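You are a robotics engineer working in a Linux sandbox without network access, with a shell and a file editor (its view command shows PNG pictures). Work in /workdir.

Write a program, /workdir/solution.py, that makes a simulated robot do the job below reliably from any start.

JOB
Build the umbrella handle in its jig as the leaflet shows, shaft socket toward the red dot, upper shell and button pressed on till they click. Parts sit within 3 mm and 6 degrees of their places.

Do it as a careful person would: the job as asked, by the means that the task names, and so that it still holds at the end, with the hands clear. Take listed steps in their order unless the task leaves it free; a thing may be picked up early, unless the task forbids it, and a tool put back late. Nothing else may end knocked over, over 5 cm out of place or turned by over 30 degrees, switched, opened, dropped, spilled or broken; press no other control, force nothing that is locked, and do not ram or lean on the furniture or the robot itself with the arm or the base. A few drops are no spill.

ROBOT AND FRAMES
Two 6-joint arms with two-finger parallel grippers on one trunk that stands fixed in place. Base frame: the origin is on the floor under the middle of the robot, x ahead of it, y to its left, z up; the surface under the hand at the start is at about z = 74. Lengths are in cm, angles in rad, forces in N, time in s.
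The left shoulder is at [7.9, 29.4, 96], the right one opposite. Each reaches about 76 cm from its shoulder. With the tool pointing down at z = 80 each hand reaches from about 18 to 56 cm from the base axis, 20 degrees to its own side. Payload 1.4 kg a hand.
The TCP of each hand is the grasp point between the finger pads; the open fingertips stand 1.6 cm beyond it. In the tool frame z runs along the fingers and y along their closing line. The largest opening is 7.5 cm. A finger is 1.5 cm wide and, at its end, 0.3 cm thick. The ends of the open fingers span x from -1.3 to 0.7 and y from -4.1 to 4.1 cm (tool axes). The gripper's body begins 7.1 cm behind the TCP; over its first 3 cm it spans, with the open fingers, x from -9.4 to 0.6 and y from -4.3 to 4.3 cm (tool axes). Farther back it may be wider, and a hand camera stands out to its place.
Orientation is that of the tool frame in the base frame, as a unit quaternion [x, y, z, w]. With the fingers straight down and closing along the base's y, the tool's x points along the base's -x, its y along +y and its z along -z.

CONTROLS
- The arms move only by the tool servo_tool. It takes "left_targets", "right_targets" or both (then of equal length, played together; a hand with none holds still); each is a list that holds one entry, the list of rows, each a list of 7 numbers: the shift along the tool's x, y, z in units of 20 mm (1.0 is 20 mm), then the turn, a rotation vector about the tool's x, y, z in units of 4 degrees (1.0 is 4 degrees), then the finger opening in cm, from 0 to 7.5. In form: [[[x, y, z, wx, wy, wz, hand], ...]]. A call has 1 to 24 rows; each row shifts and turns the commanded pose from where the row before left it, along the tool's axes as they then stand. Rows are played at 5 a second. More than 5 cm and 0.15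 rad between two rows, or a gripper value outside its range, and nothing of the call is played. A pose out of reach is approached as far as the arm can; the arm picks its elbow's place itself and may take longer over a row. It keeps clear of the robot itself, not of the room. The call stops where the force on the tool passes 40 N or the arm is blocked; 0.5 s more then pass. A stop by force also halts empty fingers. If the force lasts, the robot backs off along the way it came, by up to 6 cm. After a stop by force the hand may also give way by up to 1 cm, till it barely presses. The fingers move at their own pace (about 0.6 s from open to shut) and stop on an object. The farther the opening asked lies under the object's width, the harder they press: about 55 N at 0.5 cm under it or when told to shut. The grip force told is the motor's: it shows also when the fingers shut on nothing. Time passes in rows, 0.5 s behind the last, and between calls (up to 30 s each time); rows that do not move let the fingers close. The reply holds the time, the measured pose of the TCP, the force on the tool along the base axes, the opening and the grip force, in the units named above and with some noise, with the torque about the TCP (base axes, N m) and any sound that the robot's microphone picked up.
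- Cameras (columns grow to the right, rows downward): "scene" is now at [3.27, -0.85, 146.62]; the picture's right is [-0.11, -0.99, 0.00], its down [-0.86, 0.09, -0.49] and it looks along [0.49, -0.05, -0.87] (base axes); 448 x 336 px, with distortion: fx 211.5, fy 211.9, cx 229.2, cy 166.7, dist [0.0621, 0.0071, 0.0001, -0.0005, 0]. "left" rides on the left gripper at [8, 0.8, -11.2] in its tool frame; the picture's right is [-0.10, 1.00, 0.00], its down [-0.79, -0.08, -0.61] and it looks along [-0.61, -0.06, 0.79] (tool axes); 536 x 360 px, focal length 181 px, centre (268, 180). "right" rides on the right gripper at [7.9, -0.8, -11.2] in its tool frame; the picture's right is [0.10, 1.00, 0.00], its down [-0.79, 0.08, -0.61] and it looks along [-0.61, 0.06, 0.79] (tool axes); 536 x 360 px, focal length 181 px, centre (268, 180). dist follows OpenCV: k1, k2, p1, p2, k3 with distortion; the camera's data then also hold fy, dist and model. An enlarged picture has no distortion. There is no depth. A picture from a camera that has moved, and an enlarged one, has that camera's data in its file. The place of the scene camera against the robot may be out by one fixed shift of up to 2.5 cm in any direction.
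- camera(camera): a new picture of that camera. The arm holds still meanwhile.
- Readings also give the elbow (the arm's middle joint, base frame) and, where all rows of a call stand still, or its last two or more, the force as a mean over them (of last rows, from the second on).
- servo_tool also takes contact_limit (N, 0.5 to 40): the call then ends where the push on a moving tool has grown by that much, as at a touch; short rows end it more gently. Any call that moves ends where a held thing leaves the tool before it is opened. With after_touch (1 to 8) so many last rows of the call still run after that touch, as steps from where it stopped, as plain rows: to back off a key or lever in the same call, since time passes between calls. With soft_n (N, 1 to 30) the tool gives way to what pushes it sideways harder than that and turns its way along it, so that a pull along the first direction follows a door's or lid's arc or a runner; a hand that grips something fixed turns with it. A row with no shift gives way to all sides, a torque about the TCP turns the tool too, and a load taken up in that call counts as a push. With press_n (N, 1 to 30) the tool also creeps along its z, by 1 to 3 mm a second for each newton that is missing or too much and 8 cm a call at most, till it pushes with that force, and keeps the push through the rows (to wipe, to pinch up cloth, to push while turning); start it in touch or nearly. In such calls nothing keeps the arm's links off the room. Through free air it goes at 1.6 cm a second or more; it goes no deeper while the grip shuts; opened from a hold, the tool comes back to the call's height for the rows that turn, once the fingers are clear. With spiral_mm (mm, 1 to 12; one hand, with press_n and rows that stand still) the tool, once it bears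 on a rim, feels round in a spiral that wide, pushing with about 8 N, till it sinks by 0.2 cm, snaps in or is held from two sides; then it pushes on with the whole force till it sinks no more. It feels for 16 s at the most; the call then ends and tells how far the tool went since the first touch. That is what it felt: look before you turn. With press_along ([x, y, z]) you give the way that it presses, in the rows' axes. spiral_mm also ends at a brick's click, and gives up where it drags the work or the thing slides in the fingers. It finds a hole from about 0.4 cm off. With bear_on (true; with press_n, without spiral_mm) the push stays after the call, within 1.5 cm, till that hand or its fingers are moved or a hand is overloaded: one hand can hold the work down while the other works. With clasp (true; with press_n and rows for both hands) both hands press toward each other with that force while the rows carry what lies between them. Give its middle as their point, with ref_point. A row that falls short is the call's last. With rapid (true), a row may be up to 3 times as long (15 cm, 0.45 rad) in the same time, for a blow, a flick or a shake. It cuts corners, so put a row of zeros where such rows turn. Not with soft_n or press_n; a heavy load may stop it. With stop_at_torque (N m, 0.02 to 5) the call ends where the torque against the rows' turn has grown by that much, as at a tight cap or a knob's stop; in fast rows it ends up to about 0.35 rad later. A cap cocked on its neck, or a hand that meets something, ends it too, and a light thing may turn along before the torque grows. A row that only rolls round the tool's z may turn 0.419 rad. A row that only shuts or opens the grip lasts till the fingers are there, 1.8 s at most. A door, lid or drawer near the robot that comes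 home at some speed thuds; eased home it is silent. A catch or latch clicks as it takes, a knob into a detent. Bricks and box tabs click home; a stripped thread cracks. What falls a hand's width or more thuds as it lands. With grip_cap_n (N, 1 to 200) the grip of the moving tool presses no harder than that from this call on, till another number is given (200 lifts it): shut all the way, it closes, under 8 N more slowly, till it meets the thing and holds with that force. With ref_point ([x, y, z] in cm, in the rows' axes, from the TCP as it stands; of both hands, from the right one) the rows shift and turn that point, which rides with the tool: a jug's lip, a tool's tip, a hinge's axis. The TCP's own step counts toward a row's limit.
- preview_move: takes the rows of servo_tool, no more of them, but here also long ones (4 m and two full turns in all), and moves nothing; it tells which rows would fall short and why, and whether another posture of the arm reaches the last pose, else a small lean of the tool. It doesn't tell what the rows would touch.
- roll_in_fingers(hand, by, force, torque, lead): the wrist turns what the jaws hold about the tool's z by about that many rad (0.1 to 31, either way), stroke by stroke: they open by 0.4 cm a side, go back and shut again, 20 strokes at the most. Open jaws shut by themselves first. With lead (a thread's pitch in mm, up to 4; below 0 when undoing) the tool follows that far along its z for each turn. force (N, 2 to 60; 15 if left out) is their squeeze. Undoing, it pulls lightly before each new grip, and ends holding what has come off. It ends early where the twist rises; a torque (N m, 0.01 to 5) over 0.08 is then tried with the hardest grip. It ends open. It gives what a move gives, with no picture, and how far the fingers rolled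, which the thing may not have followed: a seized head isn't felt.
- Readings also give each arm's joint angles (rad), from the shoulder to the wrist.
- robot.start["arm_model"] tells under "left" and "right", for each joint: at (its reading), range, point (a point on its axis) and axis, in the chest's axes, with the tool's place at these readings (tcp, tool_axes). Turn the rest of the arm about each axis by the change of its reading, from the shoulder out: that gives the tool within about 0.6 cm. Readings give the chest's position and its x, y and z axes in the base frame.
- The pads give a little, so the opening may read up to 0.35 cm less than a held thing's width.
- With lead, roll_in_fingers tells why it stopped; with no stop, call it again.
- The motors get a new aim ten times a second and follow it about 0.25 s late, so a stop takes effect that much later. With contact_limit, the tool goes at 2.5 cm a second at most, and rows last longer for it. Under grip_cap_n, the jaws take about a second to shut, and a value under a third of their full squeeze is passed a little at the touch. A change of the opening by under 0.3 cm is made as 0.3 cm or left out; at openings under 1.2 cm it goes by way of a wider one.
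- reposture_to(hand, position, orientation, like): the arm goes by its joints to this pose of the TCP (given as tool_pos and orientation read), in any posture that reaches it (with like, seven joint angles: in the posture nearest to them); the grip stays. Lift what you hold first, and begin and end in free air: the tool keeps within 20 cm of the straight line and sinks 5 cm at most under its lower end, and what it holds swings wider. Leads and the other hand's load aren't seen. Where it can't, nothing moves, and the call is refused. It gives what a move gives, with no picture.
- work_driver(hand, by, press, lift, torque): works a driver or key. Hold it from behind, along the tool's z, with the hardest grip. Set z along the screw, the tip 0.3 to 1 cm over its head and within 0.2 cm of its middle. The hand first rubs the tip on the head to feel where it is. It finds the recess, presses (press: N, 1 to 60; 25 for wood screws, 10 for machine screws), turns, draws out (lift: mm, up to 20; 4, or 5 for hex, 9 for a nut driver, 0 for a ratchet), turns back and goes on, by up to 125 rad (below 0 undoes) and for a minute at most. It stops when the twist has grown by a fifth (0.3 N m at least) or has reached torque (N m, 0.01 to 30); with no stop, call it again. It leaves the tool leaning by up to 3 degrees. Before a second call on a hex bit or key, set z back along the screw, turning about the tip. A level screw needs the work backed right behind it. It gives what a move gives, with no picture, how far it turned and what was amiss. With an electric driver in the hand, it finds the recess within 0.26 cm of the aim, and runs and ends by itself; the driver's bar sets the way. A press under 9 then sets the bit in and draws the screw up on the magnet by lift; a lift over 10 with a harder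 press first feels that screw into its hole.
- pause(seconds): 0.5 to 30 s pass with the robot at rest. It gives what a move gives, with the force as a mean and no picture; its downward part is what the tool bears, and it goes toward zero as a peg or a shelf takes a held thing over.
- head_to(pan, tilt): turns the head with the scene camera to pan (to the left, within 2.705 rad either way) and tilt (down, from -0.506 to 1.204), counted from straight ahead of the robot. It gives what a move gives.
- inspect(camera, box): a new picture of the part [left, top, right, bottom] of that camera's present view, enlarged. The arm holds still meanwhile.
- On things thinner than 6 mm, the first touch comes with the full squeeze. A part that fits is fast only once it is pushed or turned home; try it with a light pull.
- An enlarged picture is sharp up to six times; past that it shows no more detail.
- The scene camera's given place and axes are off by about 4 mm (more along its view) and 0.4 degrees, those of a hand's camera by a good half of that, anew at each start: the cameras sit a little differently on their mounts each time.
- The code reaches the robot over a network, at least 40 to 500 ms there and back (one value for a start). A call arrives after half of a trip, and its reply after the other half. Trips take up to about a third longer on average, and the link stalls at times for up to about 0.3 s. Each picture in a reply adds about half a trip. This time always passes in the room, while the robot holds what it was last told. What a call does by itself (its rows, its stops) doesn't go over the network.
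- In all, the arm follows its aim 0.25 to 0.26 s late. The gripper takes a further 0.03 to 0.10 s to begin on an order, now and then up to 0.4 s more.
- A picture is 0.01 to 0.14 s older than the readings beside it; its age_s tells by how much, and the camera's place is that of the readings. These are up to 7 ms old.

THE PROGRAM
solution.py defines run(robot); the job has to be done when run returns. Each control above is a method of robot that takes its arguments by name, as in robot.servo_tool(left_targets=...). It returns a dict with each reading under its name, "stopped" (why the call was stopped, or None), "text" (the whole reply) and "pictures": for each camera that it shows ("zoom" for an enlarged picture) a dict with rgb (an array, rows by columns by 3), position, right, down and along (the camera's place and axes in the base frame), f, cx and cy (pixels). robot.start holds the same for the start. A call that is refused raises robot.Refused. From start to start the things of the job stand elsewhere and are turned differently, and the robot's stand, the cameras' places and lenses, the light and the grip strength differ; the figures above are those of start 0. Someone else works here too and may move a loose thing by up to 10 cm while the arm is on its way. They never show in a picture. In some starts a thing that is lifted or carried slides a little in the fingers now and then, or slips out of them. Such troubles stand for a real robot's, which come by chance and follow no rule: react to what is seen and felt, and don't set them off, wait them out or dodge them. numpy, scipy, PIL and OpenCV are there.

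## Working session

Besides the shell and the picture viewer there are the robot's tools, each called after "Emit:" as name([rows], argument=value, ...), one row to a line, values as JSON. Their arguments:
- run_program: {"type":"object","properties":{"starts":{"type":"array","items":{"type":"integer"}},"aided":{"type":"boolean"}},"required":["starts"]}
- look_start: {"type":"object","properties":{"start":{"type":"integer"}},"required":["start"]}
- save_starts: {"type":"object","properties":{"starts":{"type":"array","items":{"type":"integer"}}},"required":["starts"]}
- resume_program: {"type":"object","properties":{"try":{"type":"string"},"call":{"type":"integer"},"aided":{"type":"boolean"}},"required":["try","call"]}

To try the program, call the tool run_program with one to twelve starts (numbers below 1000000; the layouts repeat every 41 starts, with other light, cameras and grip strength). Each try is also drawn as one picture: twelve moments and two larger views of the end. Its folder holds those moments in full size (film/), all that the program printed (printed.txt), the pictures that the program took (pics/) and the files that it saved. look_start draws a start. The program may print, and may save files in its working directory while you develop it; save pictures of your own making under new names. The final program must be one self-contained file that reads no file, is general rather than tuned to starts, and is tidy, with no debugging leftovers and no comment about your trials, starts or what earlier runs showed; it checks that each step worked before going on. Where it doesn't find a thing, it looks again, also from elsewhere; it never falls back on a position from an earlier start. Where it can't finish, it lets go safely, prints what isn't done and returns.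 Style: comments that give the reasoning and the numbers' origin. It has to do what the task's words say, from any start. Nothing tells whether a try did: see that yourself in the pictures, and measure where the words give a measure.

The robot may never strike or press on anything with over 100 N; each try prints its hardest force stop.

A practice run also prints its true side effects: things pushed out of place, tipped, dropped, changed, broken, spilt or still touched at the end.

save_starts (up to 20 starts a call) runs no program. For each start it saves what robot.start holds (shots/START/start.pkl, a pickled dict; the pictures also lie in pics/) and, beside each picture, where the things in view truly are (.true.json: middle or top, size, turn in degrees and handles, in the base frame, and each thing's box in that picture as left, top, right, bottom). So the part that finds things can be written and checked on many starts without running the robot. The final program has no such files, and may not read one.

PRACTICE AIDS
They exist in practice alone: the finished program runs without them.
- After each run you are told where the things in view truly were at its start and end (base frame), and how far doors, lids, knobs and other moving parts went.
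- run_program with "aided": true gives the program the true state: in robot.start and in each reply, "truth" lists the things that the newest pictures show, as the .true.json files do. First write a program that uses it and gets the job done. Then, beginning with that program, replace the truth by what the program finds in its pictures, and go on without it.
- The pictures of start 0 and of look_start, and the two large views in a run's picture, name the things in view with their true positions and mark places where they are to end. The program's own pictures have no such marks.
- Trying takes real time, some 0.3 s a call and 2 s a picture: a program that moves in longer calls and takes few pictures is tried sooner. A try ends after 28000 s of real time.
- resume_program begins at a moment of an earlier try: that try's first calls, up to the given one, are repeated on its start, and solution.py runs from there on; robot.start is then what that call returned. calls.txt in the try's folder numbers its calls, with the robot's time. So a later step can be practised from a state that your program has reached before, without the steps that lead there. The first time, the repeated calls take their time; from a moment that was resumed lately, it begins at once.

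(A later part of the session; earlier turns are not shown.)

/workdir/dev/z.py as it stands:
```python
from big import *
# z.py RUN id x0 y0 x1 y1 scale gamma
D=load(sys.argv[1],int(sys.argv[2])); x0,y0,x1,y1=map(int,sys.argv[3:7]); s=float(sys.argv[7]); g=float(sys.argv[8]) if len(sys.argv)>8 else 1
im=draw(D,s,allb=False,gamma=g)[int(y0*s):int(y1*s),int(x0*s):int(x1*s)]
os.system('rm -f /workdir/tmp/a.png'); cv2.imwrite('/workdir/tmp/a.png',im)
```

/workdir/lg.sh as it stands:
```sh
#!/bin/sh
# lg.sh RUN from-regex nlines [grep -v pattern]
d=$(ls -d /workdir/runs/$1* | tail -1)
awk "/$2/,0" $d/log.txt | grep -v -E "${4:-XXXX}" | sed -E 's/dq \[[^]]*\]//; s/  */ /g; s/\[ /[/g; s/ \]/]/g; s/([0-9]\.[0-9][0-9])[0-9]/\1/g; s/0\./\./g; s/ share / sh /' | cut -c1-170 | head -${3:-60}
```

Emit:
run_program(starts=[6,0])

```text
start 6: the program ran to its end; ended at 783 s after 532 calls; force stops 0; side effects: none; picture: runs/026_start6/film.png
truly, at the start (base frame, cm): blue lower shell middle [48.2, 19.2, 75.2], turned -168.0 degrees; cream shaft socket middle [29.7, 23.6, 75.0], turned 55.0 degrees; white catch middle [21.6, -11.8, 74.5], turned 51.0 degrees; yellow lock block middle [34.0, 13.2, 74.8], turned -83.0 degrees; black strap eye middle [42.5, -8.7, 74.5], turned -35.0 degrees; blue upper shell middle [34.7, 4.6, 75.0], turned -76.0 degrees; red button middle [29.4, -5.2, 74.6], turned -159.0 degrees; blue parts box middle [28.0, -31.0, 76.0], turned -86.0 degrees; yellow parts box middle [38.0, -31.0, 76.0], turned -93.0 degrees; green parts box middle [48.0, -31.0, 76.0], turned -88.0 degrees; leaflet middle [65.6, 0.2, 87.3], turned -90.0 degrees
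truly, at the end (base frame, cm): blue lower shell middle [44.0, 6.5, 76.2], turned -90.0 degrees; cream shaft socket middle [44.1, 2.8, 76.4], turned -91.0 degrees; white catch middle [44.0, 6.3, 76.8], turned -93.0 degrees; yellow lock block middle [44.0, 8.9, 76.2], turned -90.0 degrees; black strap eye middle [44.0, 11.5, 75.9], turned -90.0 degrees; blue upper shell middle [44.0, 6.5, 77.4], turned -90.0 degrees; red button middle [44.1, 6.8, 78.6], turned -162.0 degrees; small brown carton left bottom flap middle [29.0, -51.5, 74.9], turned to 0.0 degrees (shut 90.0, open 0.0); small brown carton front bottom flap middle [28.6, -55.0, 74.2], turned to 0.0 degrees (shut 90.0, open 0.0); blue parts box middle [28.0, -31.0, 76.0], turned -86.0 degrees; small brown carton left wall middle [38.0, -51.5, 74.9], turned to 2.0 degrees (shut 90.0, open 0.0); small brown carton back bottom flap middle [28.6, -72.0, 75.2], turned to 0.0 degrees (shut 90.0, open 0.0); small brown carton middle [38.0, -55.0, 74.2], turned -90.0 degrees; yellow parts box middle [38.0, -31.0, 76.0], turned -93.0 degrees; small brown carton back wall middle [38.0, -72.0, 75.2], turned to 178.0 degrees (shut 90.0, open 0.0); small brown carton left top flap middle [47.0, -51.5, 74.9], turned to 0.0 degrees (shut 90.0, open 0.0)
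truly, parts that move: small brown carton left bottom flap turns from 90 (shut) to 0 (open) degrees: 0 at the start, 0 to 0 on the way, 0 at the end; small brown carton left wall turns from 90 (shut) to 0 (open) degrees: 2 at the start, 2 to 2 on the way, 2 at the end; small brown carton front bottom flap turns from 90 (shut) to 0 (open) degrees: 0 at the start, 0 to 0 on the way, 0 at the end; small brown carton left top flap turns from 90 (shut) to 0 (open) degrees: 0 at the start, 0 to 0 on the way, 0 at the end; small brown carton back bottom flap turns from 90 (shut) to 0 (open) degrees: 0 at the start, 0 to 0 on the way, 0 at the end; small brown carton back wall turns from 90 (shut) to 0 (open) degrees: 178 at the start, 178 to 178 on the way, 178 at the end; small brown carton front top flap turns from 90 (shut) to 0 (open) degrees: 0 at the start, 0 to 0 on the way, 0 at the end
The handle is built.
calls 532 clock 783 real 1145 cpu 91

start 0: the program ran to its end; ended at 636 s after 353 calls; force stops 0; side effects: none; picture: runs/026_start0/film.png
truly, at the start (base frame, cm): blue lower shell middle [39.1, 14.7, 75.2], turned -83.0 degrees; cream shaft socket middle [57.9, -17.4, 75.0], turned -81.0 degrees; steel spring middle [32.9, 13.7, 74.4], turned 82.0 degrees; white catch middle [40.3, 4.7, 74.5], turned 95.0 degrees; yellow lock block middle [41.3, -6.4, 74.8], turned -122.0 degrees; black strap eye middle [48.1, -6.3, 74.5], turned 150.0 degrees; blue upper shell middle [38.1, -15.7, 75.0], turned 112.0 degrees; red button middle [31.6, 1.4, 74.6], turned -105.0 degrees; small brown carton left bottom flap middle [39.0, -51.5, 74.9], turned to 0.0 degrees (shut 90.0, open 0.0); blue parts box middle [38.0, -31.0, 76.0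], turned -86.0 degrees; small brown carton front bottom flap middle [38.6, -55.0, 74.2], turned to 0.0 degrees (shut 90.0, open 0.0); small brown carton left wall middle [48.0, -51.5, 74.9], turned to 2.0 degrees (shut 90.0, open 0.0); yellow parts box middle [48.0, -31.0, 76.0], turned -93.0 degrees; small brown carton back bottom flap middle [38.6, -72.0, 75.2], turned to 0.0 degrees (shut 90.0, open 0.0); small brown carton left top flap middle [57.0, -51.5, 74.9], turned to 0.0 degrees (shut 90.0, open 0.0); small brown carton front top flap middle [57.4, -55.0, 74.2], turned to 0.0 degrees (shut 90.0, open 0.0)
truly, at the end (base frame, cm): blue lower shell middle [54.7, 16.6, 75.8], turned 179.0 degrees; cream shaft socket middle [51.0, 16.8, 75.9], turned 179.0 degrees; steel spring middle [32.9, 13.7, 74.4], turned 82.0 degrees; white catch middle [40.3, 4.7, 74.5], turned 95.0 degrees; yellow lock block middle [54.3, 8.5, 75.8], turned -85.0 degrees; black strap eye middle [59.7, 16.3, 75.4], turned 176.0 degrees; blue upper shell middle [38.1, -15.7, 75.0], turned 112.0 degrees; red button middle [31.6, 1.4, 74.6], turned -105.0 degrees; small brown carton left bottom flap middle [39.0, -51.5, 74.9], turned to 0.0 degrees (shut 90.0, open 0.0); small brown carton front bottom flap middle [38.6, -55.0, 74.2], turned to 0.0 degrees (shut 90.0, open 0.0); blue parts box middle [38.0, -31.0, 76.0], turned -86.0 degrees; small brown carton back bottom flap middle [38.6, -72.0, 75.2], turned to 0.0 degrees (shut 90.0, open 0.0); small brown carton left wall middle [48.0, -51.5, 74.9], turned to 2.0 degrees (shut 90.0, open 0.0)
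truly, parts that move: small brown carton left bottom flap turns from 90 (shut) to 0 (open) degrees: 0 at the start, 0 to 0 on the way, 0 at the end; small brown carton front bottom flap turns from 90 (shut) to 0 (open) degrees: 0 at the start, 0 to 0 on the way, 0 at the end; small brown carton left wall turns from 90 (shut) to 0 (open) degrees: 2 at the start, 2 to 2 on the way, 2 at the end; small brown carton back bottom flap turns from 90 (shut) to 0 (open) degrees: 0 at the start, 0 to 0 on the way, 0 at the end; small brown carton left top flap turns from 90 (shut) to 0 (open) degrees: 0 at the start, 0 to 0 on the way, 0 at the end; small brown carton front top flap turns from 90 (shut) to 0 (open) degrees: 0 at the start, 0 to 0 on the way, 0 at the end; small brown carton back wall turns from 90 (shut) to 0 (open) degrees: 178 at the start, 178 to 178 on the way, 178 at the end
lock block: the lock block is not where it was
lock block: no way to take the lock block to its place
lock block: no way to take the lock block to its place
lock block: no way to take the lock block to its place
lock block: no way to take the lock block to its place
lock block: no way to take the lock block to its place
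lock block: no way to take the lock block to its place
Giving up: the lock block would not go into its place
Not in place: lock block, spring, catch, upper shell, button
calls 353 clock 636 real 918 cpu 141
```

```bash
cd /workdir; cat runs/026_start0/printed.txt | head -20; ./lg.sh 026_start0 'CHECKPOINT 3' 90 ' gl '
```

```text
lock block: the lock block is not where it was
lock block: no way to take the lock block to its place
lock block: no way to take the lock block to its place
lock block: no way to take the lock block to its place
lock block: no way to take the lock block to its place
lock block: no way to take the lock block to its place
lock block: no way to take the lock block to its place
Giving up: the lock block would not go into its place
Not in place: lock block, spring, catch, upper shell, button
calls 353 clock 636 real 918 cpu 141
[173 277.3] CHECKPOINT 3 173
[173 277.3] >> install lock block
[173 277.3] >> plan lock block
[173 277.3] >> pick lock block left w1.8 grip pitch -10 cost .4
[173 277.3] >> travel left [4.9 -6.4 8.6]
[177 288.4] #091 left lock block ok sup .93 col .86 sh 1.00 chi 1.5 d 19 off [-.26 .10 .07] [-.1 .3 -1.2] 
[179 29.7] #092 left lock block ok sup .92 col .87 sh 1.00 chi .6 d 18 off [-.04 -.01 .01] [.1 .1 -.1] 
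[181 292.9] #093 left lock block ok sup .93 col .78 sh 1.00 chi .5 d 16 off [-.04 -.00 -.01] [-. .1 -.] 
[183 294.5] #094 left lock block ok sup .92 col .81 sh 1.00 chi .5 d 16 off [.01 .03 .00] [. . -.] 
[184 296.6] servo_tool left {'grip_cap_n': 40} [] pos [4.97, -7.07, 76.65] F [.17, .03, .49] gap 1.72 33.8
[187 299.2] #095 left lock block ok sup .94 col .68 sh .58 chi 1.1 d 16 off [-.08 .00 -.01] [. 1.1 -.1] 
[187 299.2] >> place lock block left
[187 299.2] >> travel left [53.4 9. 8.2]
[191 311.1] #096 left lock block ok sup .78 col .51 sh .58 chi .3 d 16 off [-.01 .01 .00] [-.3 . -.1] 
[192 311.1] #097 left jig ok sup .95 col .82 sh .64 chi .3 d 17 off [-.06 -.07 -.10] [-.1 .1 .] 
[193 311.1] #098 left lower shell ok sup .94 col .97 sh .70 chi 1.2 d 17 off [.06 .00 -.00] [. . -.1] 
[193 311.1] #099 left lock block ok sup .87 col .49 sh .59 chi .1 d 16 off [-.00 . .01] [-. -.2 -.1] 
[193 311.1] watch rel [.08 -.01 2.54] [-.4 -1.2 179.8]
[195 313.9] #100 left lower shell ok sup .95 col .95 sh .73 chi .4 d 16 off [-.04 .02 .01] [. -. .] 
[195 313.9] #101 left lock block ok sup .88 col .37 sh .58 chi .5 d 16 off [-.00 -.00 .01] [.2 .1 .] 
[195 313.9] watch rel [.04 -.05 1.53] [-.3 -.1 179.9]
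[197 315.6] #102 left lower shell ok sup .95 col .96 sh .71 chi .2 d 16 off [-.01 .01 -.01] [-. -. .] 
[197 315.6] #103 left lock block ok sup .87 col .37 sh .58 chi .3 d 16 off [-.00 -.00 .01] [.1 .1 -.] 
[197 315.6] watch rel [.04 -.05 1.44] [-.4 .1 179.8]
[199 317.2] #104 left lower shell ok sup .95 col .96 sh .71 chi .5 d 16 off [-.03 -.01 -.00] [-.1 . .] 
[199 317.2] #105 left lock block ok sup .88 col .30 sh .58 chi .1 d 16 off [-.00 .00 .01] [-. -. .1] 
[199 317.2] watch rel [.06 -.02 1.25] [-.4 -. 179.9]
[201 318.8] #106 left lower shell ok sup .91 col .97 sh .71 chi .5 d 16 off [.04 -.02 -.01] [-. -. -.] 
[201 318.8] #107 left lock block ok sup .87 col .24 sh .59 chi .4 d 16 off [-.00 .00 .00] [-. -. .1] 
[201 318.8] watch rel [-.02 -.04 1.00] [-.4 -.1 -179.9]
[203 32.4] #108 left lower shell ok sup .90 col .96 sh .72 chi .7 d 16 off [-.05 .03 .00] [. . .1] 
[203 32.4] #109 left lock block ok sup .87 col .23 sh .58 chi .2 d 16 off [-.00 -.00 .01] [-.1 .1 -.] 
[203 32.4] watch rel [.01 .09 .97] [-.1 .7 -179.9]
[205 322.1] #110 left lower shell ok sup .91 col .96 sh .69 chi .8 d 15 off [.06 -.02 -.00] [-. -. -.1] 
[205 322.1] #111 left lock block ok sup .83 col .22 sh .43 chi .3 d 16 off [-.00 .00 .01] [-.3 -. -.] 
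[205 322.1] watch rel [.00 .01 .64] [.2 -.7 18.]
[207 323.7] #112 left lower shell ok sup .92 col .95 sh .69 chi .5 d 15 off [-.03 .03 -.00] [. . .] 
[207 323.7] #113 left lock block ok sup .82 col .20 sh .41 chi .2 d 16 off [.00 .00 .00] [.1 .1 -.1] 
[207 323.7] watch rel [.01 .06 .59] [.1 -.6 179.9]
[209 326.6] << lower .0
[210 326.6] #114 left lower shell ok sup .92 col .96 sh .67 chi .2 d 15 off [-.02 -.02 -.01] [-.1 . .] 
[210 326.6] #115 left lock block BAD sup .78 col .18 sh .33 chi .1 d 16 off [.00 -.00 .] [-. . -.1] 
[210 326.6] #116 left lock block ok sup .93 col .31 sh .41 chi 1.7 d 16 off [.09 -.04 .08] [-1.6 -5.7 -.6] 
[210 326.6] watch rel [-.07 .06 .19] [8.9 -3.1 179.]
[210 326.6] >> let_go left
[213 332.1] >> check_seat lock block left
[214 332.1] #117 left jig ok sup .85 col .69 sh .68 chi .6 d 17 off [-.01 .00 .08] [. . -.] 
[215 332.1] #118 left lower shell BAD sup .43 col .69 sh .73 chi .5 d 17 off [.00 -.00 -.02] [-. . .] 
[215 332.1] watch rel [-.05 .04 .16] [8.8 -3. 179.1]
[215 332.1] #119 left lock block BAD sup .46 col .10 sh .68 chi 8.4 d 18 off [-.15 .11 -.19] [-.7 -3. -.1] 
[215 332.1] #120 left lock block ok sup .75 col .39 sh .99 chi 14.8 d 18 off [.89 -.02 .63] [1.1 1.8 -.2] 
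[215 332.1] misfit lock block 3.68 [-.89 .02 .62] [-2.8 1.7 179.8]
[215 332.1] >> travel left [54.2 7.7 84.4]
[219 361.9] #121 left jig ok sup .87 col .64 sh .73 chi .8 d 18 off [-.08 .12 -.00] [.1 -.1 .3] 
[220 361.9] #122 left lower shell BAD sup .28 col .29 sh .73 chi .0 d 18 off [-.00 . .] [. -. .] 
[220 361.9] watch rel [-.89 .02 .62] [-2.8 1.7 179.8]
[220 361.9] #123 left lock block BAD sup .57 col .08 sh .68 chi 6.0 d 16 off [.11 -.01 -.30] [-.5 1.4 -.2] 
[220 361.9] #124 left lock block BAD sup .59 col .08 sh .70 chi 4.5 d 16 off [.12 -.00 -.23] [-4.1 -3.2 -5.8] 
[220 361.9] misfit lock block 3.68 [-.89 .02 .62] [-2.8 1.7 179.8]
[220 361.9] >> travel left [51.6 12.4 83.6]
[223 372.1] #125 left jig ok sup .79 col .55 sh .49 chi 1.5 d 15 off [-.20 .12 .04] [.1 -. .4] 
[224 372.1] #126 left lower shell BAD sup .24 col .42 sh .66 chi .0 d 15 off [-. -.00 .00] [. . -.] 
[224 372.1] watch rel [-.89 .02 .62] [-2.8 1.7 179.8]
[224 372.1] #127 left lock block BAD sup .43 col .10 sh .90 chi 1.4 d 17 off [-.30 -.06 -.09] [1.4 -8.3 -3.8] 
[224 372.1] #128 left lock block BAD sup .59 col .04 sh .99 chi 42.2 d 17 off [.64 .59 .55] [-3. 14. -5.9] 
[224 372.1] misfit lock block 3.68 [-.89 .02 .62] [-2.8 1.7 179.8]
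[224 372.1] << check_seat False
[224 372.1] misfit lock block 3.68 [-.89 .02 .62] [-2.8 1.7 179.8]
[224 372.1] >> plan lock block
[224 372.1] >> pick lock block left w1.8 grip pitch -10 cost 1.3
[224 372.1] >> travel left [53.6 1.1 82.5]
[227 384.9] #129 left lock block BAD sup .67 col .00 sh 1.00 chi 7.2 d 19 off [-.76 -.12 .01] [-5.4 6.5 -.2] 
[227 384.9] << TROUBLE in pick the lock block is not where it was
[227 384.9] >> recover lock block
[227 384.9] >> search lock block
[227 384.9] >> scan lock block
[227 384.9] >> travel left [54.5 16. 85.7]
[231 407.0] >> find left lock block
[231 407.0] << find True
[231 407.0] << scan True
[231 407.0] misfit lock block 56.97 [-14.93 2.05 -.50] [75.1 59.2 59.2]
[231 407.0] >> plan lock block
[231 407.0] >> pick lock block left w1.2 LOOSE pitch -58 cost 3.4
[231 407.0] >> travel left [54.8 2.4 79.2]
[235 427.3] #130 left lock block ok sup .96 col .89 sh 1.00 chi .2 d 19 off [-.08 -.01 -.05] [.1 -.8 -.1] 
[237 429.6] #131 left lock block ok sup .96 col .76 sh 1.00 chi 2.3 d 17 off [-.02 -.00 -.16] [. -. .1] 
[239 431.8] #132 left lock block ok sup .95 col .48 sh 1.00 chi .2 d 16 off [.00 -.02 -.00] [-. .1 -.] 
[241 433.5] #133 left lock block ok sup .95 col .48 sh 1.00 chi .3 d 16 off [-.02 -.01 -.02] [. . .] 
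[242 435.7] servo_tool left {'grip_cap_n': 40} [] pos [55.81, 22.27, 75.95] F [.8, -.93, .8] gap 1.12 36.0
[245 438.3] #134 left lock block ok sup .96 col .55 sh .48 chi .4 d 15 off [.00 .04 .10] [-1.1 -.4 .] 
```

View /workdir/runs/026_start0/film.png

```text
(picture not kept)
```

```bash
cd /workdir; ./lg.sh 026_start0 '#097' 40 '#.*ok|watch'; cat dev/big.py | head -30; rm -f tmp/a.png; python dev/big.py 026_start0 108,114,117,121 2 0.9
```

```text
[194 313.9] gl l [53.43 9.03 79.36] r-a [-.04 .01 .1] F [-.75, .18, .06] gap 1.72 rel [-.00 -.03 1.53] [-.1 -.4 179.9]
[196 315.6] gl l [53.42 9. 79.23] r-a [-.06 . .2] F [-.47, .05, .59] gap 1.72 rel [.02 -.04 1.41] [-.3 -.1 179.9]
[198 317.2] gl l [53.43 9.01 79.04] r-a [-.07 -. .23] F [-1.29, .4, .63] gap 1.72 rel [.02 -.03 1.24] [-.5 .1 179.9]
[200 318.8] gl l [53.4 9.01 78.76] r-a [-.11 -.01 .17] F [-.26, .1, -.01] gap 1.72 rel [.01 -.05 .97] [.3 .1 179.9]
[202 32.4] gl l [53.58 9.07 78.75] r-a [.01 .02 .37] F [.4, -.09, .5] gap 1.72 rel [-.04 .12 .97] [-.2 .5 -179.8]
[204 322.1] gl l [53.46 8.97 78.39] r-a [-.03 -.04 .24] F [.66, -.33, .19] gap 1.72 rel [.06 -.00 .62] [.1 -.2 18.]
[206 323.7] gl l [53.57 9.05 78.34] r-a [.06 -.03 .41] F [-1.51, .54, 1.08] gap 1.72 rel [-.01 .10 .58] [.2 -.7 18.]
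[208 325.4] gl l [53.46 9.01 78.22] r-a [.01 -.05 .51] F [1.65, -.52, .56] gap 1.72 rel [.02 -.01 .47] [-. -.7 179.8]
[209 326.6] gl l [53.48 9.04 77.84] r-a [.01 -.03 .35] F [.22, -.22, .62] gap 1.72 rel [-.00 .00 .09] [.1 -.6 179.9]
[209 326.6] << lower .0
[210 326.6] #115 left lock block BAD sup .78 col .18 sh .33 chi .1 d 16 off [.00 -.00 .] [-. . -.1] 
[210 326.6] >> let_go left
[213 332.1] gl l [53.32 9.05 8.16] r-a [-.35 .07 -.84] F [-1.0, .5, -1.12] gap 2.54 
[213 332.1] >> check_seat lock block left
[215 332.1] #118 left lower shell BAD sup .43 col .69 sh .73 chi .5 d 17 off [.00 -.00 -.02] [-. . .] 
[215 332.1] #119 left lock block BAD sup .46 col .10 sh .68 chi 8.4 d 18 off [-.15 .11 -.19] [-.7 -3. -.1] 
[215 332.1] misfit lock block 3.68 [-.89 .02 .62] [-2.8 1.7 179.8]
[215 332.1] >> travel left [54.2 7.7 84.4]
[220 361.9] #122 left lower shell BAD sup .28 col .29 sh .73 chi .0 d 18 off [-.00 . .] [. -. .] 
[220 361.9] #123 left lock block BAD sup .57 col .08 sh .68 chi 6.0 d 16 off [.11 -.01 -.30] [-.5 1.4 -.2] 
[220 361.9] #124 left lock block BAD sup .59 col .08 sh .70 chi 4.5 d 16 off [.12 -.00 -.23] [-4.1 -3.2 -5.8] 
[220 361.9] misfit lock block 3.68 [-.89 .02 .62] [-2.8 1.7 179.8]
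[220 361.9] >> travel left [51.6 12.4 83.6]
[224 372.1] #126 left lower shell BAD sup .24 col .42 sh .66 chi .0 d 15 off [-. -.00 .00] [. . -.] 
[224 372.1] #127 left lock block BAD sup .43 col .10 sh .90 chi 1.4 d 17 off [-.30 -.06 -.09] [1.4 -8.3 -3.8] 
[224 372.1] #128 left lock block BAD sup .59 col .04 sh .99 chi 42.2 d 17 off [.64 .59 .55] [-3. 14. -5.9] 
[224 372.1] misfit lock block 3.68 [-.89 .02 .62] [-2.8 1.7 179.8]
[224 372.1] << check_seat False
[224 372.1] misfit lock block 3.68 [-.89 .02 .62] [-2.8 1.7 179.8]
[224 372.1] >> plan lock block
[224 372.1] >> pick lock block left w1.8 grip pitch -10 cost 1.3
[224 372.1] >> travel left [53.6 1.1 82.5]
[227 384.9] #129 left lock block BAD sup .67 col .00 sh 1.00 chi 7.2 d 19 off [-.76 -.12 .01] [-5.4 6.5 -.2] 
[227 384.9] << TROUBLE in pick the lock block is not where it was
[227 384.9] >> recover lock block
[227 384.9] >> search lock block
[227 384.9] >> scan lock block
[227 384.9] >> travel left [54.5 16. 85.7]
[231 407.0] >> find left lock block
[231 407.0] << find True
from t import *
import sol
def shape(n): return FINGERS[n] if isinstance(n,int) else getattr(sol,n)
def load(run,i):
    run=sorted(glob.glob('/workdir/runs/'+run+'*'))[-1]
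    D=pickle.load(open(f'{run}/ov/{i:03d}.pkl','rb')); D['pic']=Picture(np.float32(D['col']),D['f'],D['c'])
    D['shape']=shape(D['part']); D['oth']=[(shape(n),w) for n,w in D['others']]; return D
def draw(D,s=1.5,T=None,allb=True,gain=180,gamma=1):
    im=bgr(D['pic'],gain)
    if gamma!=1: im=np.uint8(255*(im/255)**gamma)
    im=cv2.resize(im,None,fx=s,fy=s,interpolation=cv2.INTER_CUBIC)
    bodies=[(D['shape'],D['fit'] if T is None else T)]+D['oth']
    for k,(sh,w) in enumerate(bodies if allb else bodies[:1]):
        e=Edges(D['pic'],sh,w,[b for b in bodies if b[1] is not w])
        for (u,v) in (e.pixels+0.5)*s-0.5: cv2.circle(im,(int(round(u)),int(round(v))),1 if k==0 else 0,(0,255,0) if k==0 else (0,0,255),-1)
    return im
if __name__=='__main__':
    ims=[draw(load(sys.argv[1],int(i)),float(sys.argv[4]) if len(sys.argv)>4 else 1.5) for i in sys.argv[2].split(',')]
    if os.path.exists('/workdir/tmp/a.png'): os.remove('/workdir/tmp/a.png')
    mont(ims,'/workdir/tmp/a.png',int(sys.argv[3]) if len(sys.argv)>3 else 2)
```

View /workdir/tmp/a.png

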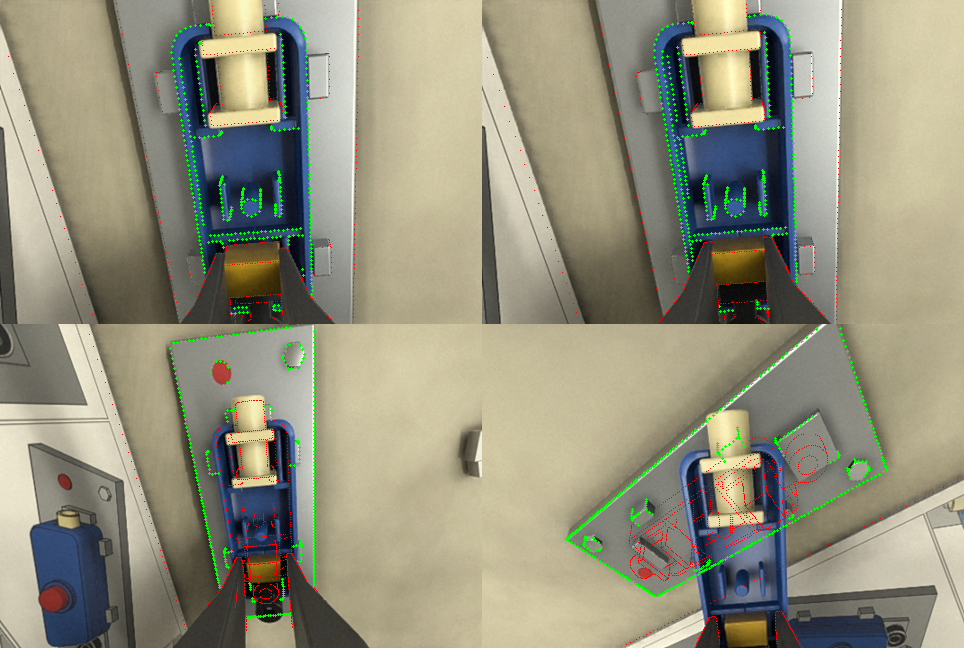

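```bash
cd /workdir; cat src/30_parts.py; ./lg.sh 026_start6 'CHECKPOINT 0' 200 '#.*ok|watch| gl |travel' | cut -c1-130
```

```text
# ----------------------------------------------------------------------------
# The things of the job. Sizes are those of the parts themselves, in cm. Each
# has z = 0 at its foot and +x toward the red dot once it is in its place.
# ----------------------------------------------------------------------------

TABLE = 74.0
# Frames that lay a prism's axis along x (outline in y, z) or y (outline in x, z).
ALONG_X = pose(np.array([[0, 0, 1], [1, 0, 0], [0, 1, 0]]))
ALONG_Y = pose(np.array([[1, 0, 0], [0, 0, 1], [0, 1, 0]]))

# Colours relative to the bare table's, which cancels light and colour cast:
# the middle and spread of log(red / green), log(blue / green), log(brightness).
BARE = (0, 0, 0), (0.02, 0.035, 0.25)
GREY = (-0.08, 0.14, -0.3), (0.035, 0.05, 0.3)
BLUE = (-0.5, 0.7, -0.8), (0.22, 0.2, 0.6)
CREAM = (0.015, -0.12, -0.15), (0.03, 0.05, 0.4)
BLACK = (-0.03, 0.08, -1.3), (0.08, 0.15, 0.3)
YELLOW = (0.16, -0.95, -0.3), (0.08, 0.35, 0.4)
STEEL = (-0.035, 0.12, -0.35), (0.03, 0.05, 0.45)
WHITE = (-0.03, 0.12, 0.1), (0.03, 0.045, 0.3)
PAPER = (-0.025, 0.1, 0.2), (0.03, 0.04, 0.25)
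RED = (0.85, 0.08, -0.8), (0.25, 0.2, 0.5)


class Part(Shape):
    """A shape with a name and colour; turns says how often it repeats about z (0: round)."""

    def __init__(self, name, colour, prisms, spacing, turns=1, **more):
        super().__init__(prisms, spacing, **more)
        self.name, self.colour, self.turns = name, colour, turns


def tube(x, outer, inner, z0, z1, **more):
    return Prism(circle(x, 0, outer), z0, z1, cuts=[Prism(circle(x, 0, inner), z0, z1)], **more)


def mirrored(x0, x1, y0, y1, z0, z1):
    return [box(x0, x1, side * y0, side * y1, z0, z1, bevel=0.04) for side in (1, -1)]


# The jig's z = 0 is the top of its plate. Its polished sides mirror the table,
# so only the edges from there up can be seen.
JIG_PLATE = 1.0
RED_DOT = (7.05, 1.25, 0.0)
JIG = Part('jig', GREY, [
    box(-8.48, 8.48, -3.56, 3.56, -0.09, -0.06),
    box(4.68, 5.4, -1.2, 1.2, -0.08, 0.57, bevel=0.06),
    box(-6.8, -4.68, -1.2, 1.2, -0.08, 0.35, bevel=0.06),
    Prism(circle(*RED_DOT[:2], 0.5), -0.08, 0.02),
    Prism(circle(-7.33, 2.5, 0.54, 6, np.pi / 6), -0.08, 0.26),
    Prism(circle(7.33, -2.5, 0.54, 6, np.pi / 6), -0.08, 0.26),
    *mirrored(2.43, 3.59, 1.97, 2.59, -0.08, 0.76),
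    *mirrored(-3.59, -2.43, 1.97, 2.59, -0.08, 0.76)], 0.2)

LOWER = Part('lower shell', BLUE, [
    Prism(rounded(4.6, 1.895, 0.7), 0, 1.37, bevel=(0.35, 0.08, 0), cuts=[
        Prism(rounded(4.35, 1.68, 0.57), 0.33, 1.37),
        box(-4.6, -4.35, -0.45, 0.45, 0.33, 1.37),
        box(4.35, 4.6, -0.75, 0.75, 0.68, 1.37)]),
    Prism(circle(-0.3, 0, 0.3, 24), 0.2, 2.38, bevel=0.12),
    box(-3.35, -3.1, -1.7, 1.7, 0.2, 1.09, bevel=0.05),
    box(-1.82, -1.57, -1.7, 1.7, 0.2, 1.09, bevel=0.05),
    *mirrored(-3.1, -1.82, 0.96, 1.15, 0.2, 1.09),
    *mirrored(-0.89, 0.29, 0.76, 0.95, 0.2, 1.67),
    *mirrored(1.66, 1.94, 0.8, 1.7, 0.2, 1.09),
    *mirrored(1.94, 4.19, 1.06, 1.24, 0.2, 1.09)], 0.15)

SOCKET = Part('shaft socket', CREAM, [
    box(-1.7, -1.3, -1, 1, 0, 2, bevel=0.08),
    box(0.055, 0.465, -1, 1, 0, 2, bevel=0.08),
    Prism(circle(0, 1, 0.705), -1.6, 1.71, ALONG_X, 0.08,
          cuts=[Prism(circle(0, 1, 0.5), 0.5, 1.71, ALONG_X)])], 0.1)

EYE = Part('strap eye', BLACK, [
    box(0.775, 1.57, -0.895, 0.895, 0, 0.98, bevel=0.08),
    box(-0.2, 0.9, -0.4, 0.4, 0, 0.97, bevel=0.08),
    tube(-0.68, 0.895, 0.435, 0, 0.97, bevel=0.08)], 0.1)

BLOCK = Part('lock block', YELLOW, [box(-0.595, 0.595, -0.897, 0.897, 0, 1.68, bevel=0.07)], 0.08, turns=2)

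# The coil is taken as the tube that it winds round.
SPRING = Part('spring', STEEL, [tube(0, 0.506, 0.423, 0.02, 0.91, bevel=0.04)], 0.06, turns=0)

CATCH = Part('catch', WHITE, [
    box(-1.303, 0.303, -0.703, 0.703, 0.01, 1, bevel=0.055, cuts=[Prism(circle(-0.5, 0, 0.347, 24), 0, 1)]),
    Prism([(0.2, -0.535), (1.295, -0.205), (1.295, 0.205), (0.2, 0.535)], 0.01, 0.99, bevel=0.055)], 0.08)

UPPER = Part('upper shell', BLUE, [
    Prism(rounded(4.6, 1.89, 0.68), 0.05, 1.6, bevel=(0.05, 0.37, 0), cuts=[
        Prism(rounded(4.37, 1.67, 0.5), 0, 1.37),
        box(4.37, 4.6, -0.74, 0.74, 0, 0.71)]),
    tube(-0.3, 1.21, 0.93, 1.4, 2.0, bevel=0.02)], 0.15)

BUTTON = Part('button', RED, [Prism(circle(0, 0, 0.894), 0.04, 1.13, bevel=(0.08, 0.1, 0))], 0.08, turns=0)

# The leaflet is an A3 sheet on a stand; its frame is the middle of its lower edge.
LEAFLET = Part('leaflet', PAPER, [Prism([(0, 0), (19.3, 0), (15.2, 26.3)], -21.2, 21.2, ALONG_X)], 0.5,
               trusted=lambda p: p[:, 1] < 0.58 * p[:, 2] + 0.1)


def finger(side):
    """One finger in tool axes, moved so that its pad lies in y = 0."""
    flip = np.diag([1, side, 1, 1.0])
    back = Prism([(-0.5, 1.6), (-2.62, -1), (-4.8, -3), (-9.4, -6), (-9.4, 1.6)], 0, 3.1, flip @ ALONG_Y)
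    blade = [(0, 1.6), (0.283, 1.6), (0.763, -1.09), (0.763, -6.5), (0, -6.5)]
    root = [(0, -1.09), (0.763, -1.09), (3.025, -6.5), (0, -6.5)]
    prisms = [Prism(outline, -9.4, 0.6, flip @ ALONG_X, cuts=[back]) for outline in (blade, root)]
    # Only the tip and the straight front are modelled closely enough to measure by.
    return Shape(prisms, 0.08, lambda p: (p[:, 2] > -1) | ((p[:, 2] > -2.6) & (p[:, 0] > 0)))


FINGERS = {side: finger(side) for side in (1, -1)}

[49 118.5] CHECKPOINT 0 49
[49 118.5] >> install lower shell
[49 118.5] >> plan lower shell
[49 118.5] >> pick lower shell left w3.8 grip pitch -5 cost .4
[65 153.9] servo_tool left {'grip_cap_n': 40} [] pos [48.1, 19.14, 76.06] F [-.5, .31, .36] gap 3.72 33.9
[68 156.5] >> place lower shell left
[97 19.8] << lower .0
[98 19.8] >> let_go left
[101 196.2] >> check_seat lower shell left
[103 196.2] misfit lower shell .29 [.07 .01 .02] [-.3 -.2 -.]
[103 196.2] << check_seat True
[103 196.2] CHECKPOINT 1 103
[103 196.2] >> install shaft socket
[103 196.2] >> plan shaft socket
[103 196.2] >> pick shaft socket left w2 grip pitch 5 cost .1
[114 214.9] servo_tool left {'grip_cap_n': 40} [] pos [29.89, 23.87, 76.56] F [.55, .14, .89] gap 1.89 38.4
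[117 217.5] >> place shaft socket left
[144 256.3] << lower .0
[145 256.3] >> let_go left
[148 261.5] >> check_seat shaft socket left
[150 261.5] misfit shaft socket .16 [-.03 -.02 .00] [.1 .1 .2]
[150 261.5] << check_seat True
[150 261.5] CHECKPOINT 2 150
[150 261.5] >> install strap eye
[150 261.5] >> plan strap eye
[150 261.5] >> pick strap eye left w1.8 grip pitch 15 cost .2
[162 278.9] servo_tool left {'grip_cap_n': 40} [] pos [41.64, -7.26, 75.67] F [-.64, 1.14, .57] gap 1.68 33.8
[165 281.5] >> place strap eye left
[191 312.6] << lower .0
[192 312.6] >> let_go left
[195 318.0] >> check_seat strap eye left
[197 318.0] misfit strap eye .32 [-.04 -.06 -.06] [-.2 -. .7]
[197 318.0] << check_seat True
[197 318.0] CHECKPOINT 3 197
[197 318.0] >> install lock block
[197 318.0] >> plan lock block
[197 318.0] >> pick lock block left w1.2 grip pitch -5 cost .2
[210 337.6] servo_tool left {'grip_cap_n': 40} [] pos [33.9, 13.57, 76.43] F [-.01, -.14, .44] gap 1.11 37.9
[213 34.2] >> place lock block left
[233 365.1] << lower .0
[234 365.1] >> let_go left
[237 37.2] >> check_seat lock block left
[239 37.2] misfit lock block .46 [.00 -.05 .13] [-.8 -1. 179.9]
[239 37.2] << check_seat True
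[239 37.2] CHECKPOINT 4 239
[239 37.2] >> install spring
[239 37.2] >> plan spring
[239 37.2] >> pick spring right w1.05 grip pitch 20 cost .0
[253 405.2] servo_tool right {'grip_cap_n': 40} [] pos [43.41, -14.85, 75.74] F [-.62, -.41, .79] gap .96 35.8
[256 408.5] >> place spring right
[284 447.5] << lower 1.07
[305 47.8] << lower .0
[306 47.8] >> let_go right
[309 475.9] >> check_seat spring right
[311 475.9] misfit spring .25 [.01 -.00 .07] [-1.4 .1 9.]
[311 475.9] << check_seat True
[311 475.9] CHECKPOINT 5 311
[311 475.9] >> install catch
[311 475.9] >> plan catch
[311 475.9] >> pick catch left w1.4 grip pitch -15 cost 1.9
[326 514.4] servo_tool left {'grip_cap_n': 40} [] pos [21.72, -11.09, 75.84] F [.26, -.44, .46] gap 1.35 36.1
[329 517.0] >> place catch left
[361 555.8] << lower .0
[362 555.8] >> let_go left
[365 561.5] >> check_seat catch left
[367 561.5] misfit catch .25 [.01 .03 .07] [.6 -.2 .5]
[367 561.5] << check_seat True
[367 561.5] >> review 
[369 568.6] >> check_seat lower shell left
[371 568.6] misfit lower shell .36 [-.07 .03 -.00] [-.3 -.5 -.1]
[371 568.6] << check_seat True
[371 568.6] >> check_seat shaft socket left
[373 568.6] misfit shaft socket .13 [-.02 .00 .03] [.6 -.1 .3]
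[373 568.6] << check_seat True
[373 568.6] >> check_seat strap eye left
[375 568.6] misfit strap eye .3 [-.01 -.05 .09] [.3 .1 -.]
[375 568.6] << check_seat True
[375 568.6] >> check_seat lock block left
[377 568.6] misfit lock block .9 [.14 .01 -.07] [-6.5 2.6 179.5]
[377 568.6] << check_seat True
[377 568.6] >> check_seat catch left
[379 568.6] misfit catch .33 [.01 .00 .09] [.5 -. .5]
[379 568.6] << check_seat True
[379 568.6] CHECKPOINT 6 379
[379 568.6] >> install upper shell
[379 568.6] >> plan upper shell
[379 568.6] >> pick upper shell left w3.8 grip pitch -5 cost .2
[392 592.5] servo_tool left {'grip_cap_n': 40} [] pos [34.54, 5.63, 75.86] F [-.27, .1, .71] gap 3.75 34.2
[395 595.1] >> place upper shell left
[421 625.9] << lower .0
[428 636.0] servo_tool left {} ['heard: snap'] pos [43.92, 7.54, 77.97] F [-4.92, 2.28, 15.1] gap 3.75 34.2
[429 638.4] >> let_go left
[432 643.5] >> check_seat upper shell left
[434 643.5] misfit upper shell .15 [-.04 .01 .03] [.3 .6 -.3]
[434 643.5] << check_seat True
[434 643.5] CHECKPOINT 7 434
[434 643.5] >> install button
[434 643.5] >> plan button
[434 643.5] >> pick button left w1.8 grip pitch -0 cost .1
[447 665.1] servo_tool left {'grip_cap_n': 40} [] pos [29.39, -4.46, 76.02] F [.58, -.49, .18] gap 1.65 34.0
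[450 667.7] >> place button left
[476 699.5] << lower .0
[494 73.3] >> let_go left
[497 735.5] >> check_seat button left
[499 735.5] misfit button .79 [-.02 -.04 .23] [-.2 -.3 9.3]
[499 735.5] << check_seat True
[499 735.5] misfit button .79 [-.02 -.04 .23] [-.2 -.3 9.3]
[499 735.5] >> push_home button
[502 741.8] servo_tool left {'grip_cap_n': 40} [] pos [44.0, 6.96, 83.43] F [1.25, -.58, -.15] gap .0 38.1
[522 758.3] << lower .89
[525 763.5] servo_tool left {} ['heard: snap'] pos [44.07, 7.32, 8.84] F [.16, .79, 9.15] gap .0 38.6
[530 772.1] << push_home True
[530 772.1] >> finish 
```

```bash
cd /workdir; grep -n -E '^ *(21[0-4])[ .:]' runs/026_start0/calls.txt | cut -c1-700; head -c 600 runs/026_start0/calls.txt; rm -f tmp/a.png; python dev/z.py 026_start0 117 170 170 380 360 4
```

```text
210:210 326.7 s inspect
211:211 328.9 s servo_tool
212:212 329.7 s servo_tool
213:213 332.1 s servo_tool
214:214 332.2 s inspect
1 3.2 s servo_tool
2 3.3 s inspect
3 5.3 s servo_tool
4 5.4 s inspect
5 7.5 s servo_tool
6 7.6 s inspect
7 10.9 s servo_tool
8 11.0 s inspect
9 13.1 s servo_tool
10 13.2 s inspect
11 15.2 s servo_tool
12 15.3 s inspect
13 21.0 s servo_tool
14 24.6 s servo_tool
15 29.2 s servo_tool
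16 29.3 s inspect
17 29.4 s inspect
18 29.5 s inspect
19 29.6 s inspect
20 29.8 s inspect
21 29.9 s inspect
22 30.0 s inspect
23 30.1 s inspect
24 30.2 s inspect
25 30.3 s inspect
26 30.4 s inspect
27 30.6 s inspect
28 49.2 s servo_tool
29 54.6 s servo_tool
30 56.0 s servo_tool
31 56.1 s inspect
32 62.4 s servo_tool
```

View /workdir/tmp/a.png

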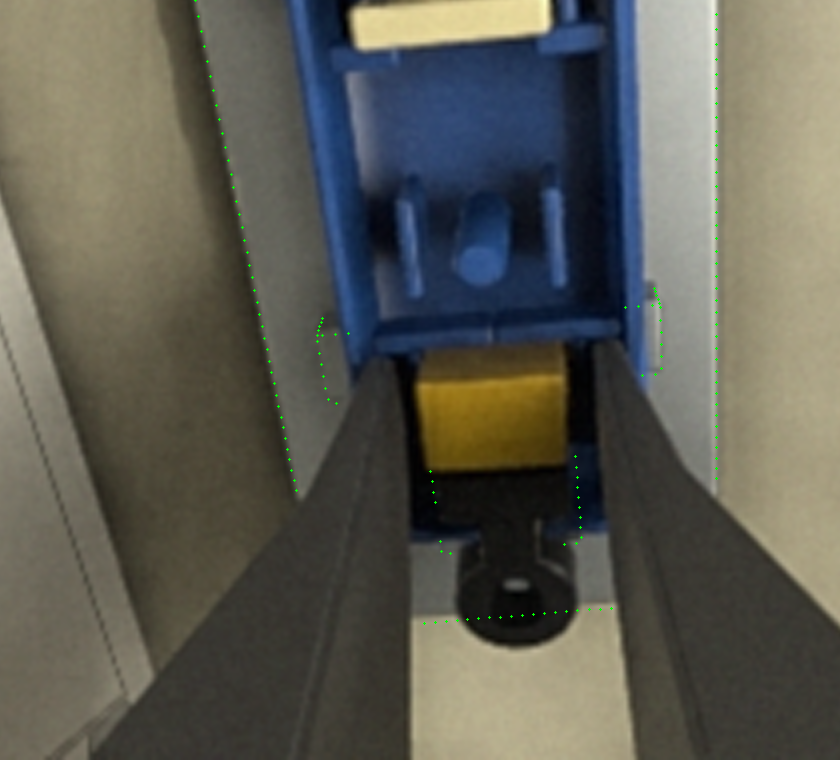

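```bash
cd /workdir; d=runs/026_start6; awk '/^\[ 46[89]/,/^\[ 499/' $d/log.txt | grep -v -E '#.*ok' | sed -E 's/dq \[[^]]*\]//; s/  */ /g; s/\[ /[/g; s/ \]/]/g' | cut -c1-170 | head -50; ./lg.sh 026_start0 '#134' 60 '#.*ok|watch| gl |travel' | cut -c1-130
```

```text
[468 691.7] watch rel [-0.051 -0.066 0.857] [-0.1 -0. 89.7]
[469 693.4] gl l [44.76 7.24 80.47] r-a [-0.02 -0.04 0.46] F [-1.38, 0.33, 0.27] gap 1.65 rel [0.019 -0.036 0.644] [0.1 0.1 89.9]
[470 693.4] watch rel [-0.007 -0.029 0.64] [-0. 0.2 89.9]
[471 695.0] gl l [44.85 7.25 80.18] r-a [0.04 -0.06 0.4] F [-0.48, 0.26, 0.43] gap 1.65 rel [0.014 0.051 0.357] [-0.1 0.1 89.9]
[472 695.0] watch rel [0.016 0.024 0.377] [-0.2 0.2 89.9]
[473 696.6] gl l [44.84 7.22 80.08] r-a [0.07 -0.1 0.5] F [-0.83, 0.23, 0.5] gap 1.65 rel [0.044 0.043 0.254] [-0.2 0.2 90.]
[474 696.6] watch rel [0.005 0.046 0.249] [-0.1 0.3 89.9]
[475 698.3] gl l [44.87 7.24 80.02] r-a [0.11 -0.11 0.65] F [-0.98, 0.11, 0.64] gap 1.65 rel [0.015 0.064 0.197] [-0.1 0.3 89.9]
[476 699.5] gl l [44.88 7.25 79.93] r-a [0.16 -0.11 0.7] F [-0.04, 0.1, 2.28] gap 1.65 rel [0.004 0.082 0.105] [-0.1 0.3 89.9]
[476 699.5] << lower 0.0
[477 699.5] watch rel [0.007 0.057 0.145] [-0. 0.3 89.8]
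[478 701.6] gl l [44.87 7.25 79.93] r-a [0.16 -0.11 1.27] F [0.31, -0.49, 4.43] gap 1.65 rel [0.006 0.065 0.111] [-0. 0.3 89.8]
[479 703.2] gl l [44.89 7.28 79.89] r-a [0.17 -0.08 1.83] F [2.14, -0.99, 6.73] gap 1.65 rel [-0.021 0.094 0.072] [0.1 0. 89.8]
[480 704.8] gl l [44.88 7.24 79.88] r-a [0.15 -0.12 2.42] F [1.99, -0.55, 8.74] gap 1.65 rel [0.023 0.082 0.058] [0. -0.1 89.7]
[481 706.4] gl l [44.85 7.22 79.87] r-a [0.12 -0.14 3.02] F [1.63, -0.46, 11.05] gap 1.65 rel [0.046 0.059 0.054] [-0.1 -0.2 89.8]
[482 708.0] gl l [44.86 7.2 79.85] r-a [0.12 -0.16 3.6] F [1.13, -0.26, 12.49] gap 1.65 rel [0.066 0.065 0.031] [-0.1 -0.2 89.8]
[483 709.7] gl l [44.87 7.18 79.82] r-a [0.12 -0.18 4.17] F [0.88, -0.13, 14.45] gap 1.65 rel [0.09 0.071 -0.002] [-0.1 -0.3 89.8]
[484 711.3] gl l [44.88 7.17 79.78] r-a [0.13 -0.19 4.74] F [0.05, 0.53, 16.27] gap 1.65 rel [0.099 0.087 -0.035] [-0.1 -0.3 89.8]
[485 712.9] gl l [44.9 7.18 79.75] r-a [0.14 -0.18 5.31] F [-0.32, 0.65, 17.84] gap 1.65 rel [0.092 0.103 -0.067] [-0.2 -0.4 89.8]
[486 714.5] gl l [44.9 7.17 79.73] r-a [0.14 -0.19 5.89] F [-0.95, 1.24, 19.84] gap 1.65 rel [0.102 0.108 -0.09] [-0.2 -0.4 89.8]
[487 716.1] gl l [44.89 7.13 79.69] r-a [0.13 -0.23 6.46] F [-1.39, 2.19, 21.81] gap 1.65 rel [0.146 0.099 -0.125] [-0.4 -0.4 89.8]
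[488 717.7] gl l [44.92 7.15 79.66] r-a [0.15 -0.21 7.03] F [-2.31, 2.13, 23.22] gap 1.65 rel [0.125 0.124 -0.157] [-0.4 -0.4 89.8]
[489 719.3] gl l [44.91 7.12 79.63] r-a [0.14 -0.24 7.61] F [-3.5, 3.02, 25.34] gap 1.65 rel [0.154 0.11 -0.185] [-0.6 -0.2 89.8]
[490 720.9] gl l [44.92 7.11 79.62] r-a [0.14 -0.25 8.2] F [-3.18, 3.02, 27.3] gap 1.65 rel [0.164 0.114 -0.197] [-0.6 -0.3 89.8]
[491 722.5] gl l [44.92 7.1 79.59] r-a [0.14 -0.26 8.77] F [-4.46, 3.61, 29.77] gap 1.65 rel [0.174 0.114 -0.232] [-0.6 -0.2 89.8]
[492 724.3] gl l [44.86 7.14 79.42] r-a [0.08 -0.23 9.21] F [-4.44, 3.57, 30.91] gap 1.65 rel [0.145 0.046 -0.402] [-1. -0. 89.8]
[493 725.9] gl l [44.8 7.16 79.13] r-a [0.02 -0.21 9.54] F [-4.66, 4.33, 32.37] gap 1.65 rel [0.116 -0.03 -0.687] [-1.3 0.6 89.8]
[494 730.3] gl l [44.87 7.09 79.95] r-a [0.08 -0.27 0.74] F [-1.88, 1.28, 0.37] gap 1.65 rel [0.187 0.065 0.132] [-0.7 -0.3 90.]
[494 730.3] >> let_go left
[497 735.5] gl l [44.96 6.99 82.54] r-a [-0.02 -0.27 -0.15] F [-1.35, 0.67, -0.54] gap 3.15 
[497 735.5] >> check_seat button left
[245 438.3] >> set_down lock block left
[255 462.6] << lower .92
[255 462.6] >> let_go left
[259 468.2] >> plan lock block
[259 468.2] >> pick lock block left w1.8 grip pitch -10 cost .4
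[272 487.2] servo_tool left {'grip_cap_n': 40} [] pos [46.83, 24.1, 76.16] F [1.55, -.54, .31] gap 1.7 37.4
[275 489.8] >> place lock block left
[281 504.5] #145 left lower shell BAD sup .12 col .09 sh .74 chi .2 d 16 off [.00 -.00 -.00] [. . -.2] 
[283 507.3] #147 left lower shell BAD sup .14 col .09 sh .71 chi .5 d 16 off [.02 -.03 -.00] [-. -. .3] 
[285 508.9] #149 left lower shell BAD sup .15 col .09 sh .70 chi .5 d 16 off [.02 -.07 -.00] [-.1 . -.1] 
[287 51.5] #151 left lower shell BAD sup .15 col .09 sh .70 chi .1 d 16 off [.01 -.02 -.01] [-. -. .1] 
[289 512.1] #153 left lower shell BAD sup .15 col .09 sh .68 chi .1 d 16 off [-.01 -.00 -.00] [-. -. .2] 
[291 513.6] #155 left lower shell BAD sup .15 col .09 sh .67 chi .3 d 15 off [-.01 -.02 .03] [-. -. .] 
[293 515.2] #157 left lower shell BAD sup .12 col .09 sh .66 chi .2 d 15 off [-.02 -.04 .00] [-.1 . -.] 
[294 516.8] << lower .0
[295 516.8] #159 left lower shell BAD sup .12 col .09 sh .67 chi .3 d 15 off [-.04 -.02 .01] [-.1 -. .2] 
[295 516.8] >> let_go left
[298 521.6] >> check_seat lock block left
[300 521.6] #162 left lower shell BAD sup .16 col .09 sh .72 chi .6 d 17 off [-.02 -.01 -.00] [-. -. .3] 
[300 521.6] misfit lock block 1.14 [.21 .11 -.32] [.7 3.8 4.]
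[305 532.5] #165 left lower shell BAD sup .09 col .08 sh .74 chi .0 d 18 off [-.00 .00 -.00] [. . -.] 
[305 532.5] misfit lock block 1.28 [.20 .12 -.38] [.6 .9 4.4]
[309 54.0] #168 left lower shell BAD sup .14 col .08 sh .70 chi .1 d 15 off [-.00 -.01 -.00] [. . .] 
[309 54.0] misfit lock block 1.1 [.18 .12 -.33] [.9 .7 5.3]
[309 54.0] << check_seat False
[309 54.0] misfit lock block 1.1 [.18 .12 -.33] [.9 .7 5.3]
[309 54.0] >> push_home lock block
[312 55.7] servo_tool left {'grip_cap_n': 40} [] pos [53.94, 8.38, 8.79] F [-1.66, .48, -.12] gap .0 8.6
[334 567.8] << lower .81
[340 577.9] >> check_seat lock block left
[342 577.9] #183 left lower shell BAD sup .12 col .09 sh .78 chi .3 d 17 off [.00 -.01 -.00] [. -. .1] 
[342 577.9] misfit lock block 1.2 [.19 .14 -.35] [.3 3.4 4.4]
[347 587.9] #186 left lower shell BAD sup .10 col .08 sh .75 chi .0 d 18 off [.00 -. .00] [. . -.1] 
[347 587.9] misfit lock block 1.29 [.19 .15 -.38] [.3 2.1 4.7]
[351 595.5] #189 left lower shell BAD sup .14 col .08 sh .70 chi .3 d 15 off [.02 .00 -.00] [. -. .] 
[351 595.5] misfit lock block 1.08 [.12 .12 -.30] [.7 1. 5.3]
[351 595.5] << check_seat False
[351 595.5] << push_home False
[351 595.5] >> plan lock block
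[351 595.5] >> recover lock block
[351 595.5] >> plan lock block
[351 595.5] >> recover lock block
[351 595.5] >> plan lock block
[351 595.5] >> recover lock block
[351 595.5] >> plan lock block
[351 595.5] >> recover lock block
[351 595.5] >> plan lock block
[351 595.5] >> recover lock block
[351 595.5] >> plan lock block
[351 595.5] >> finish 
```

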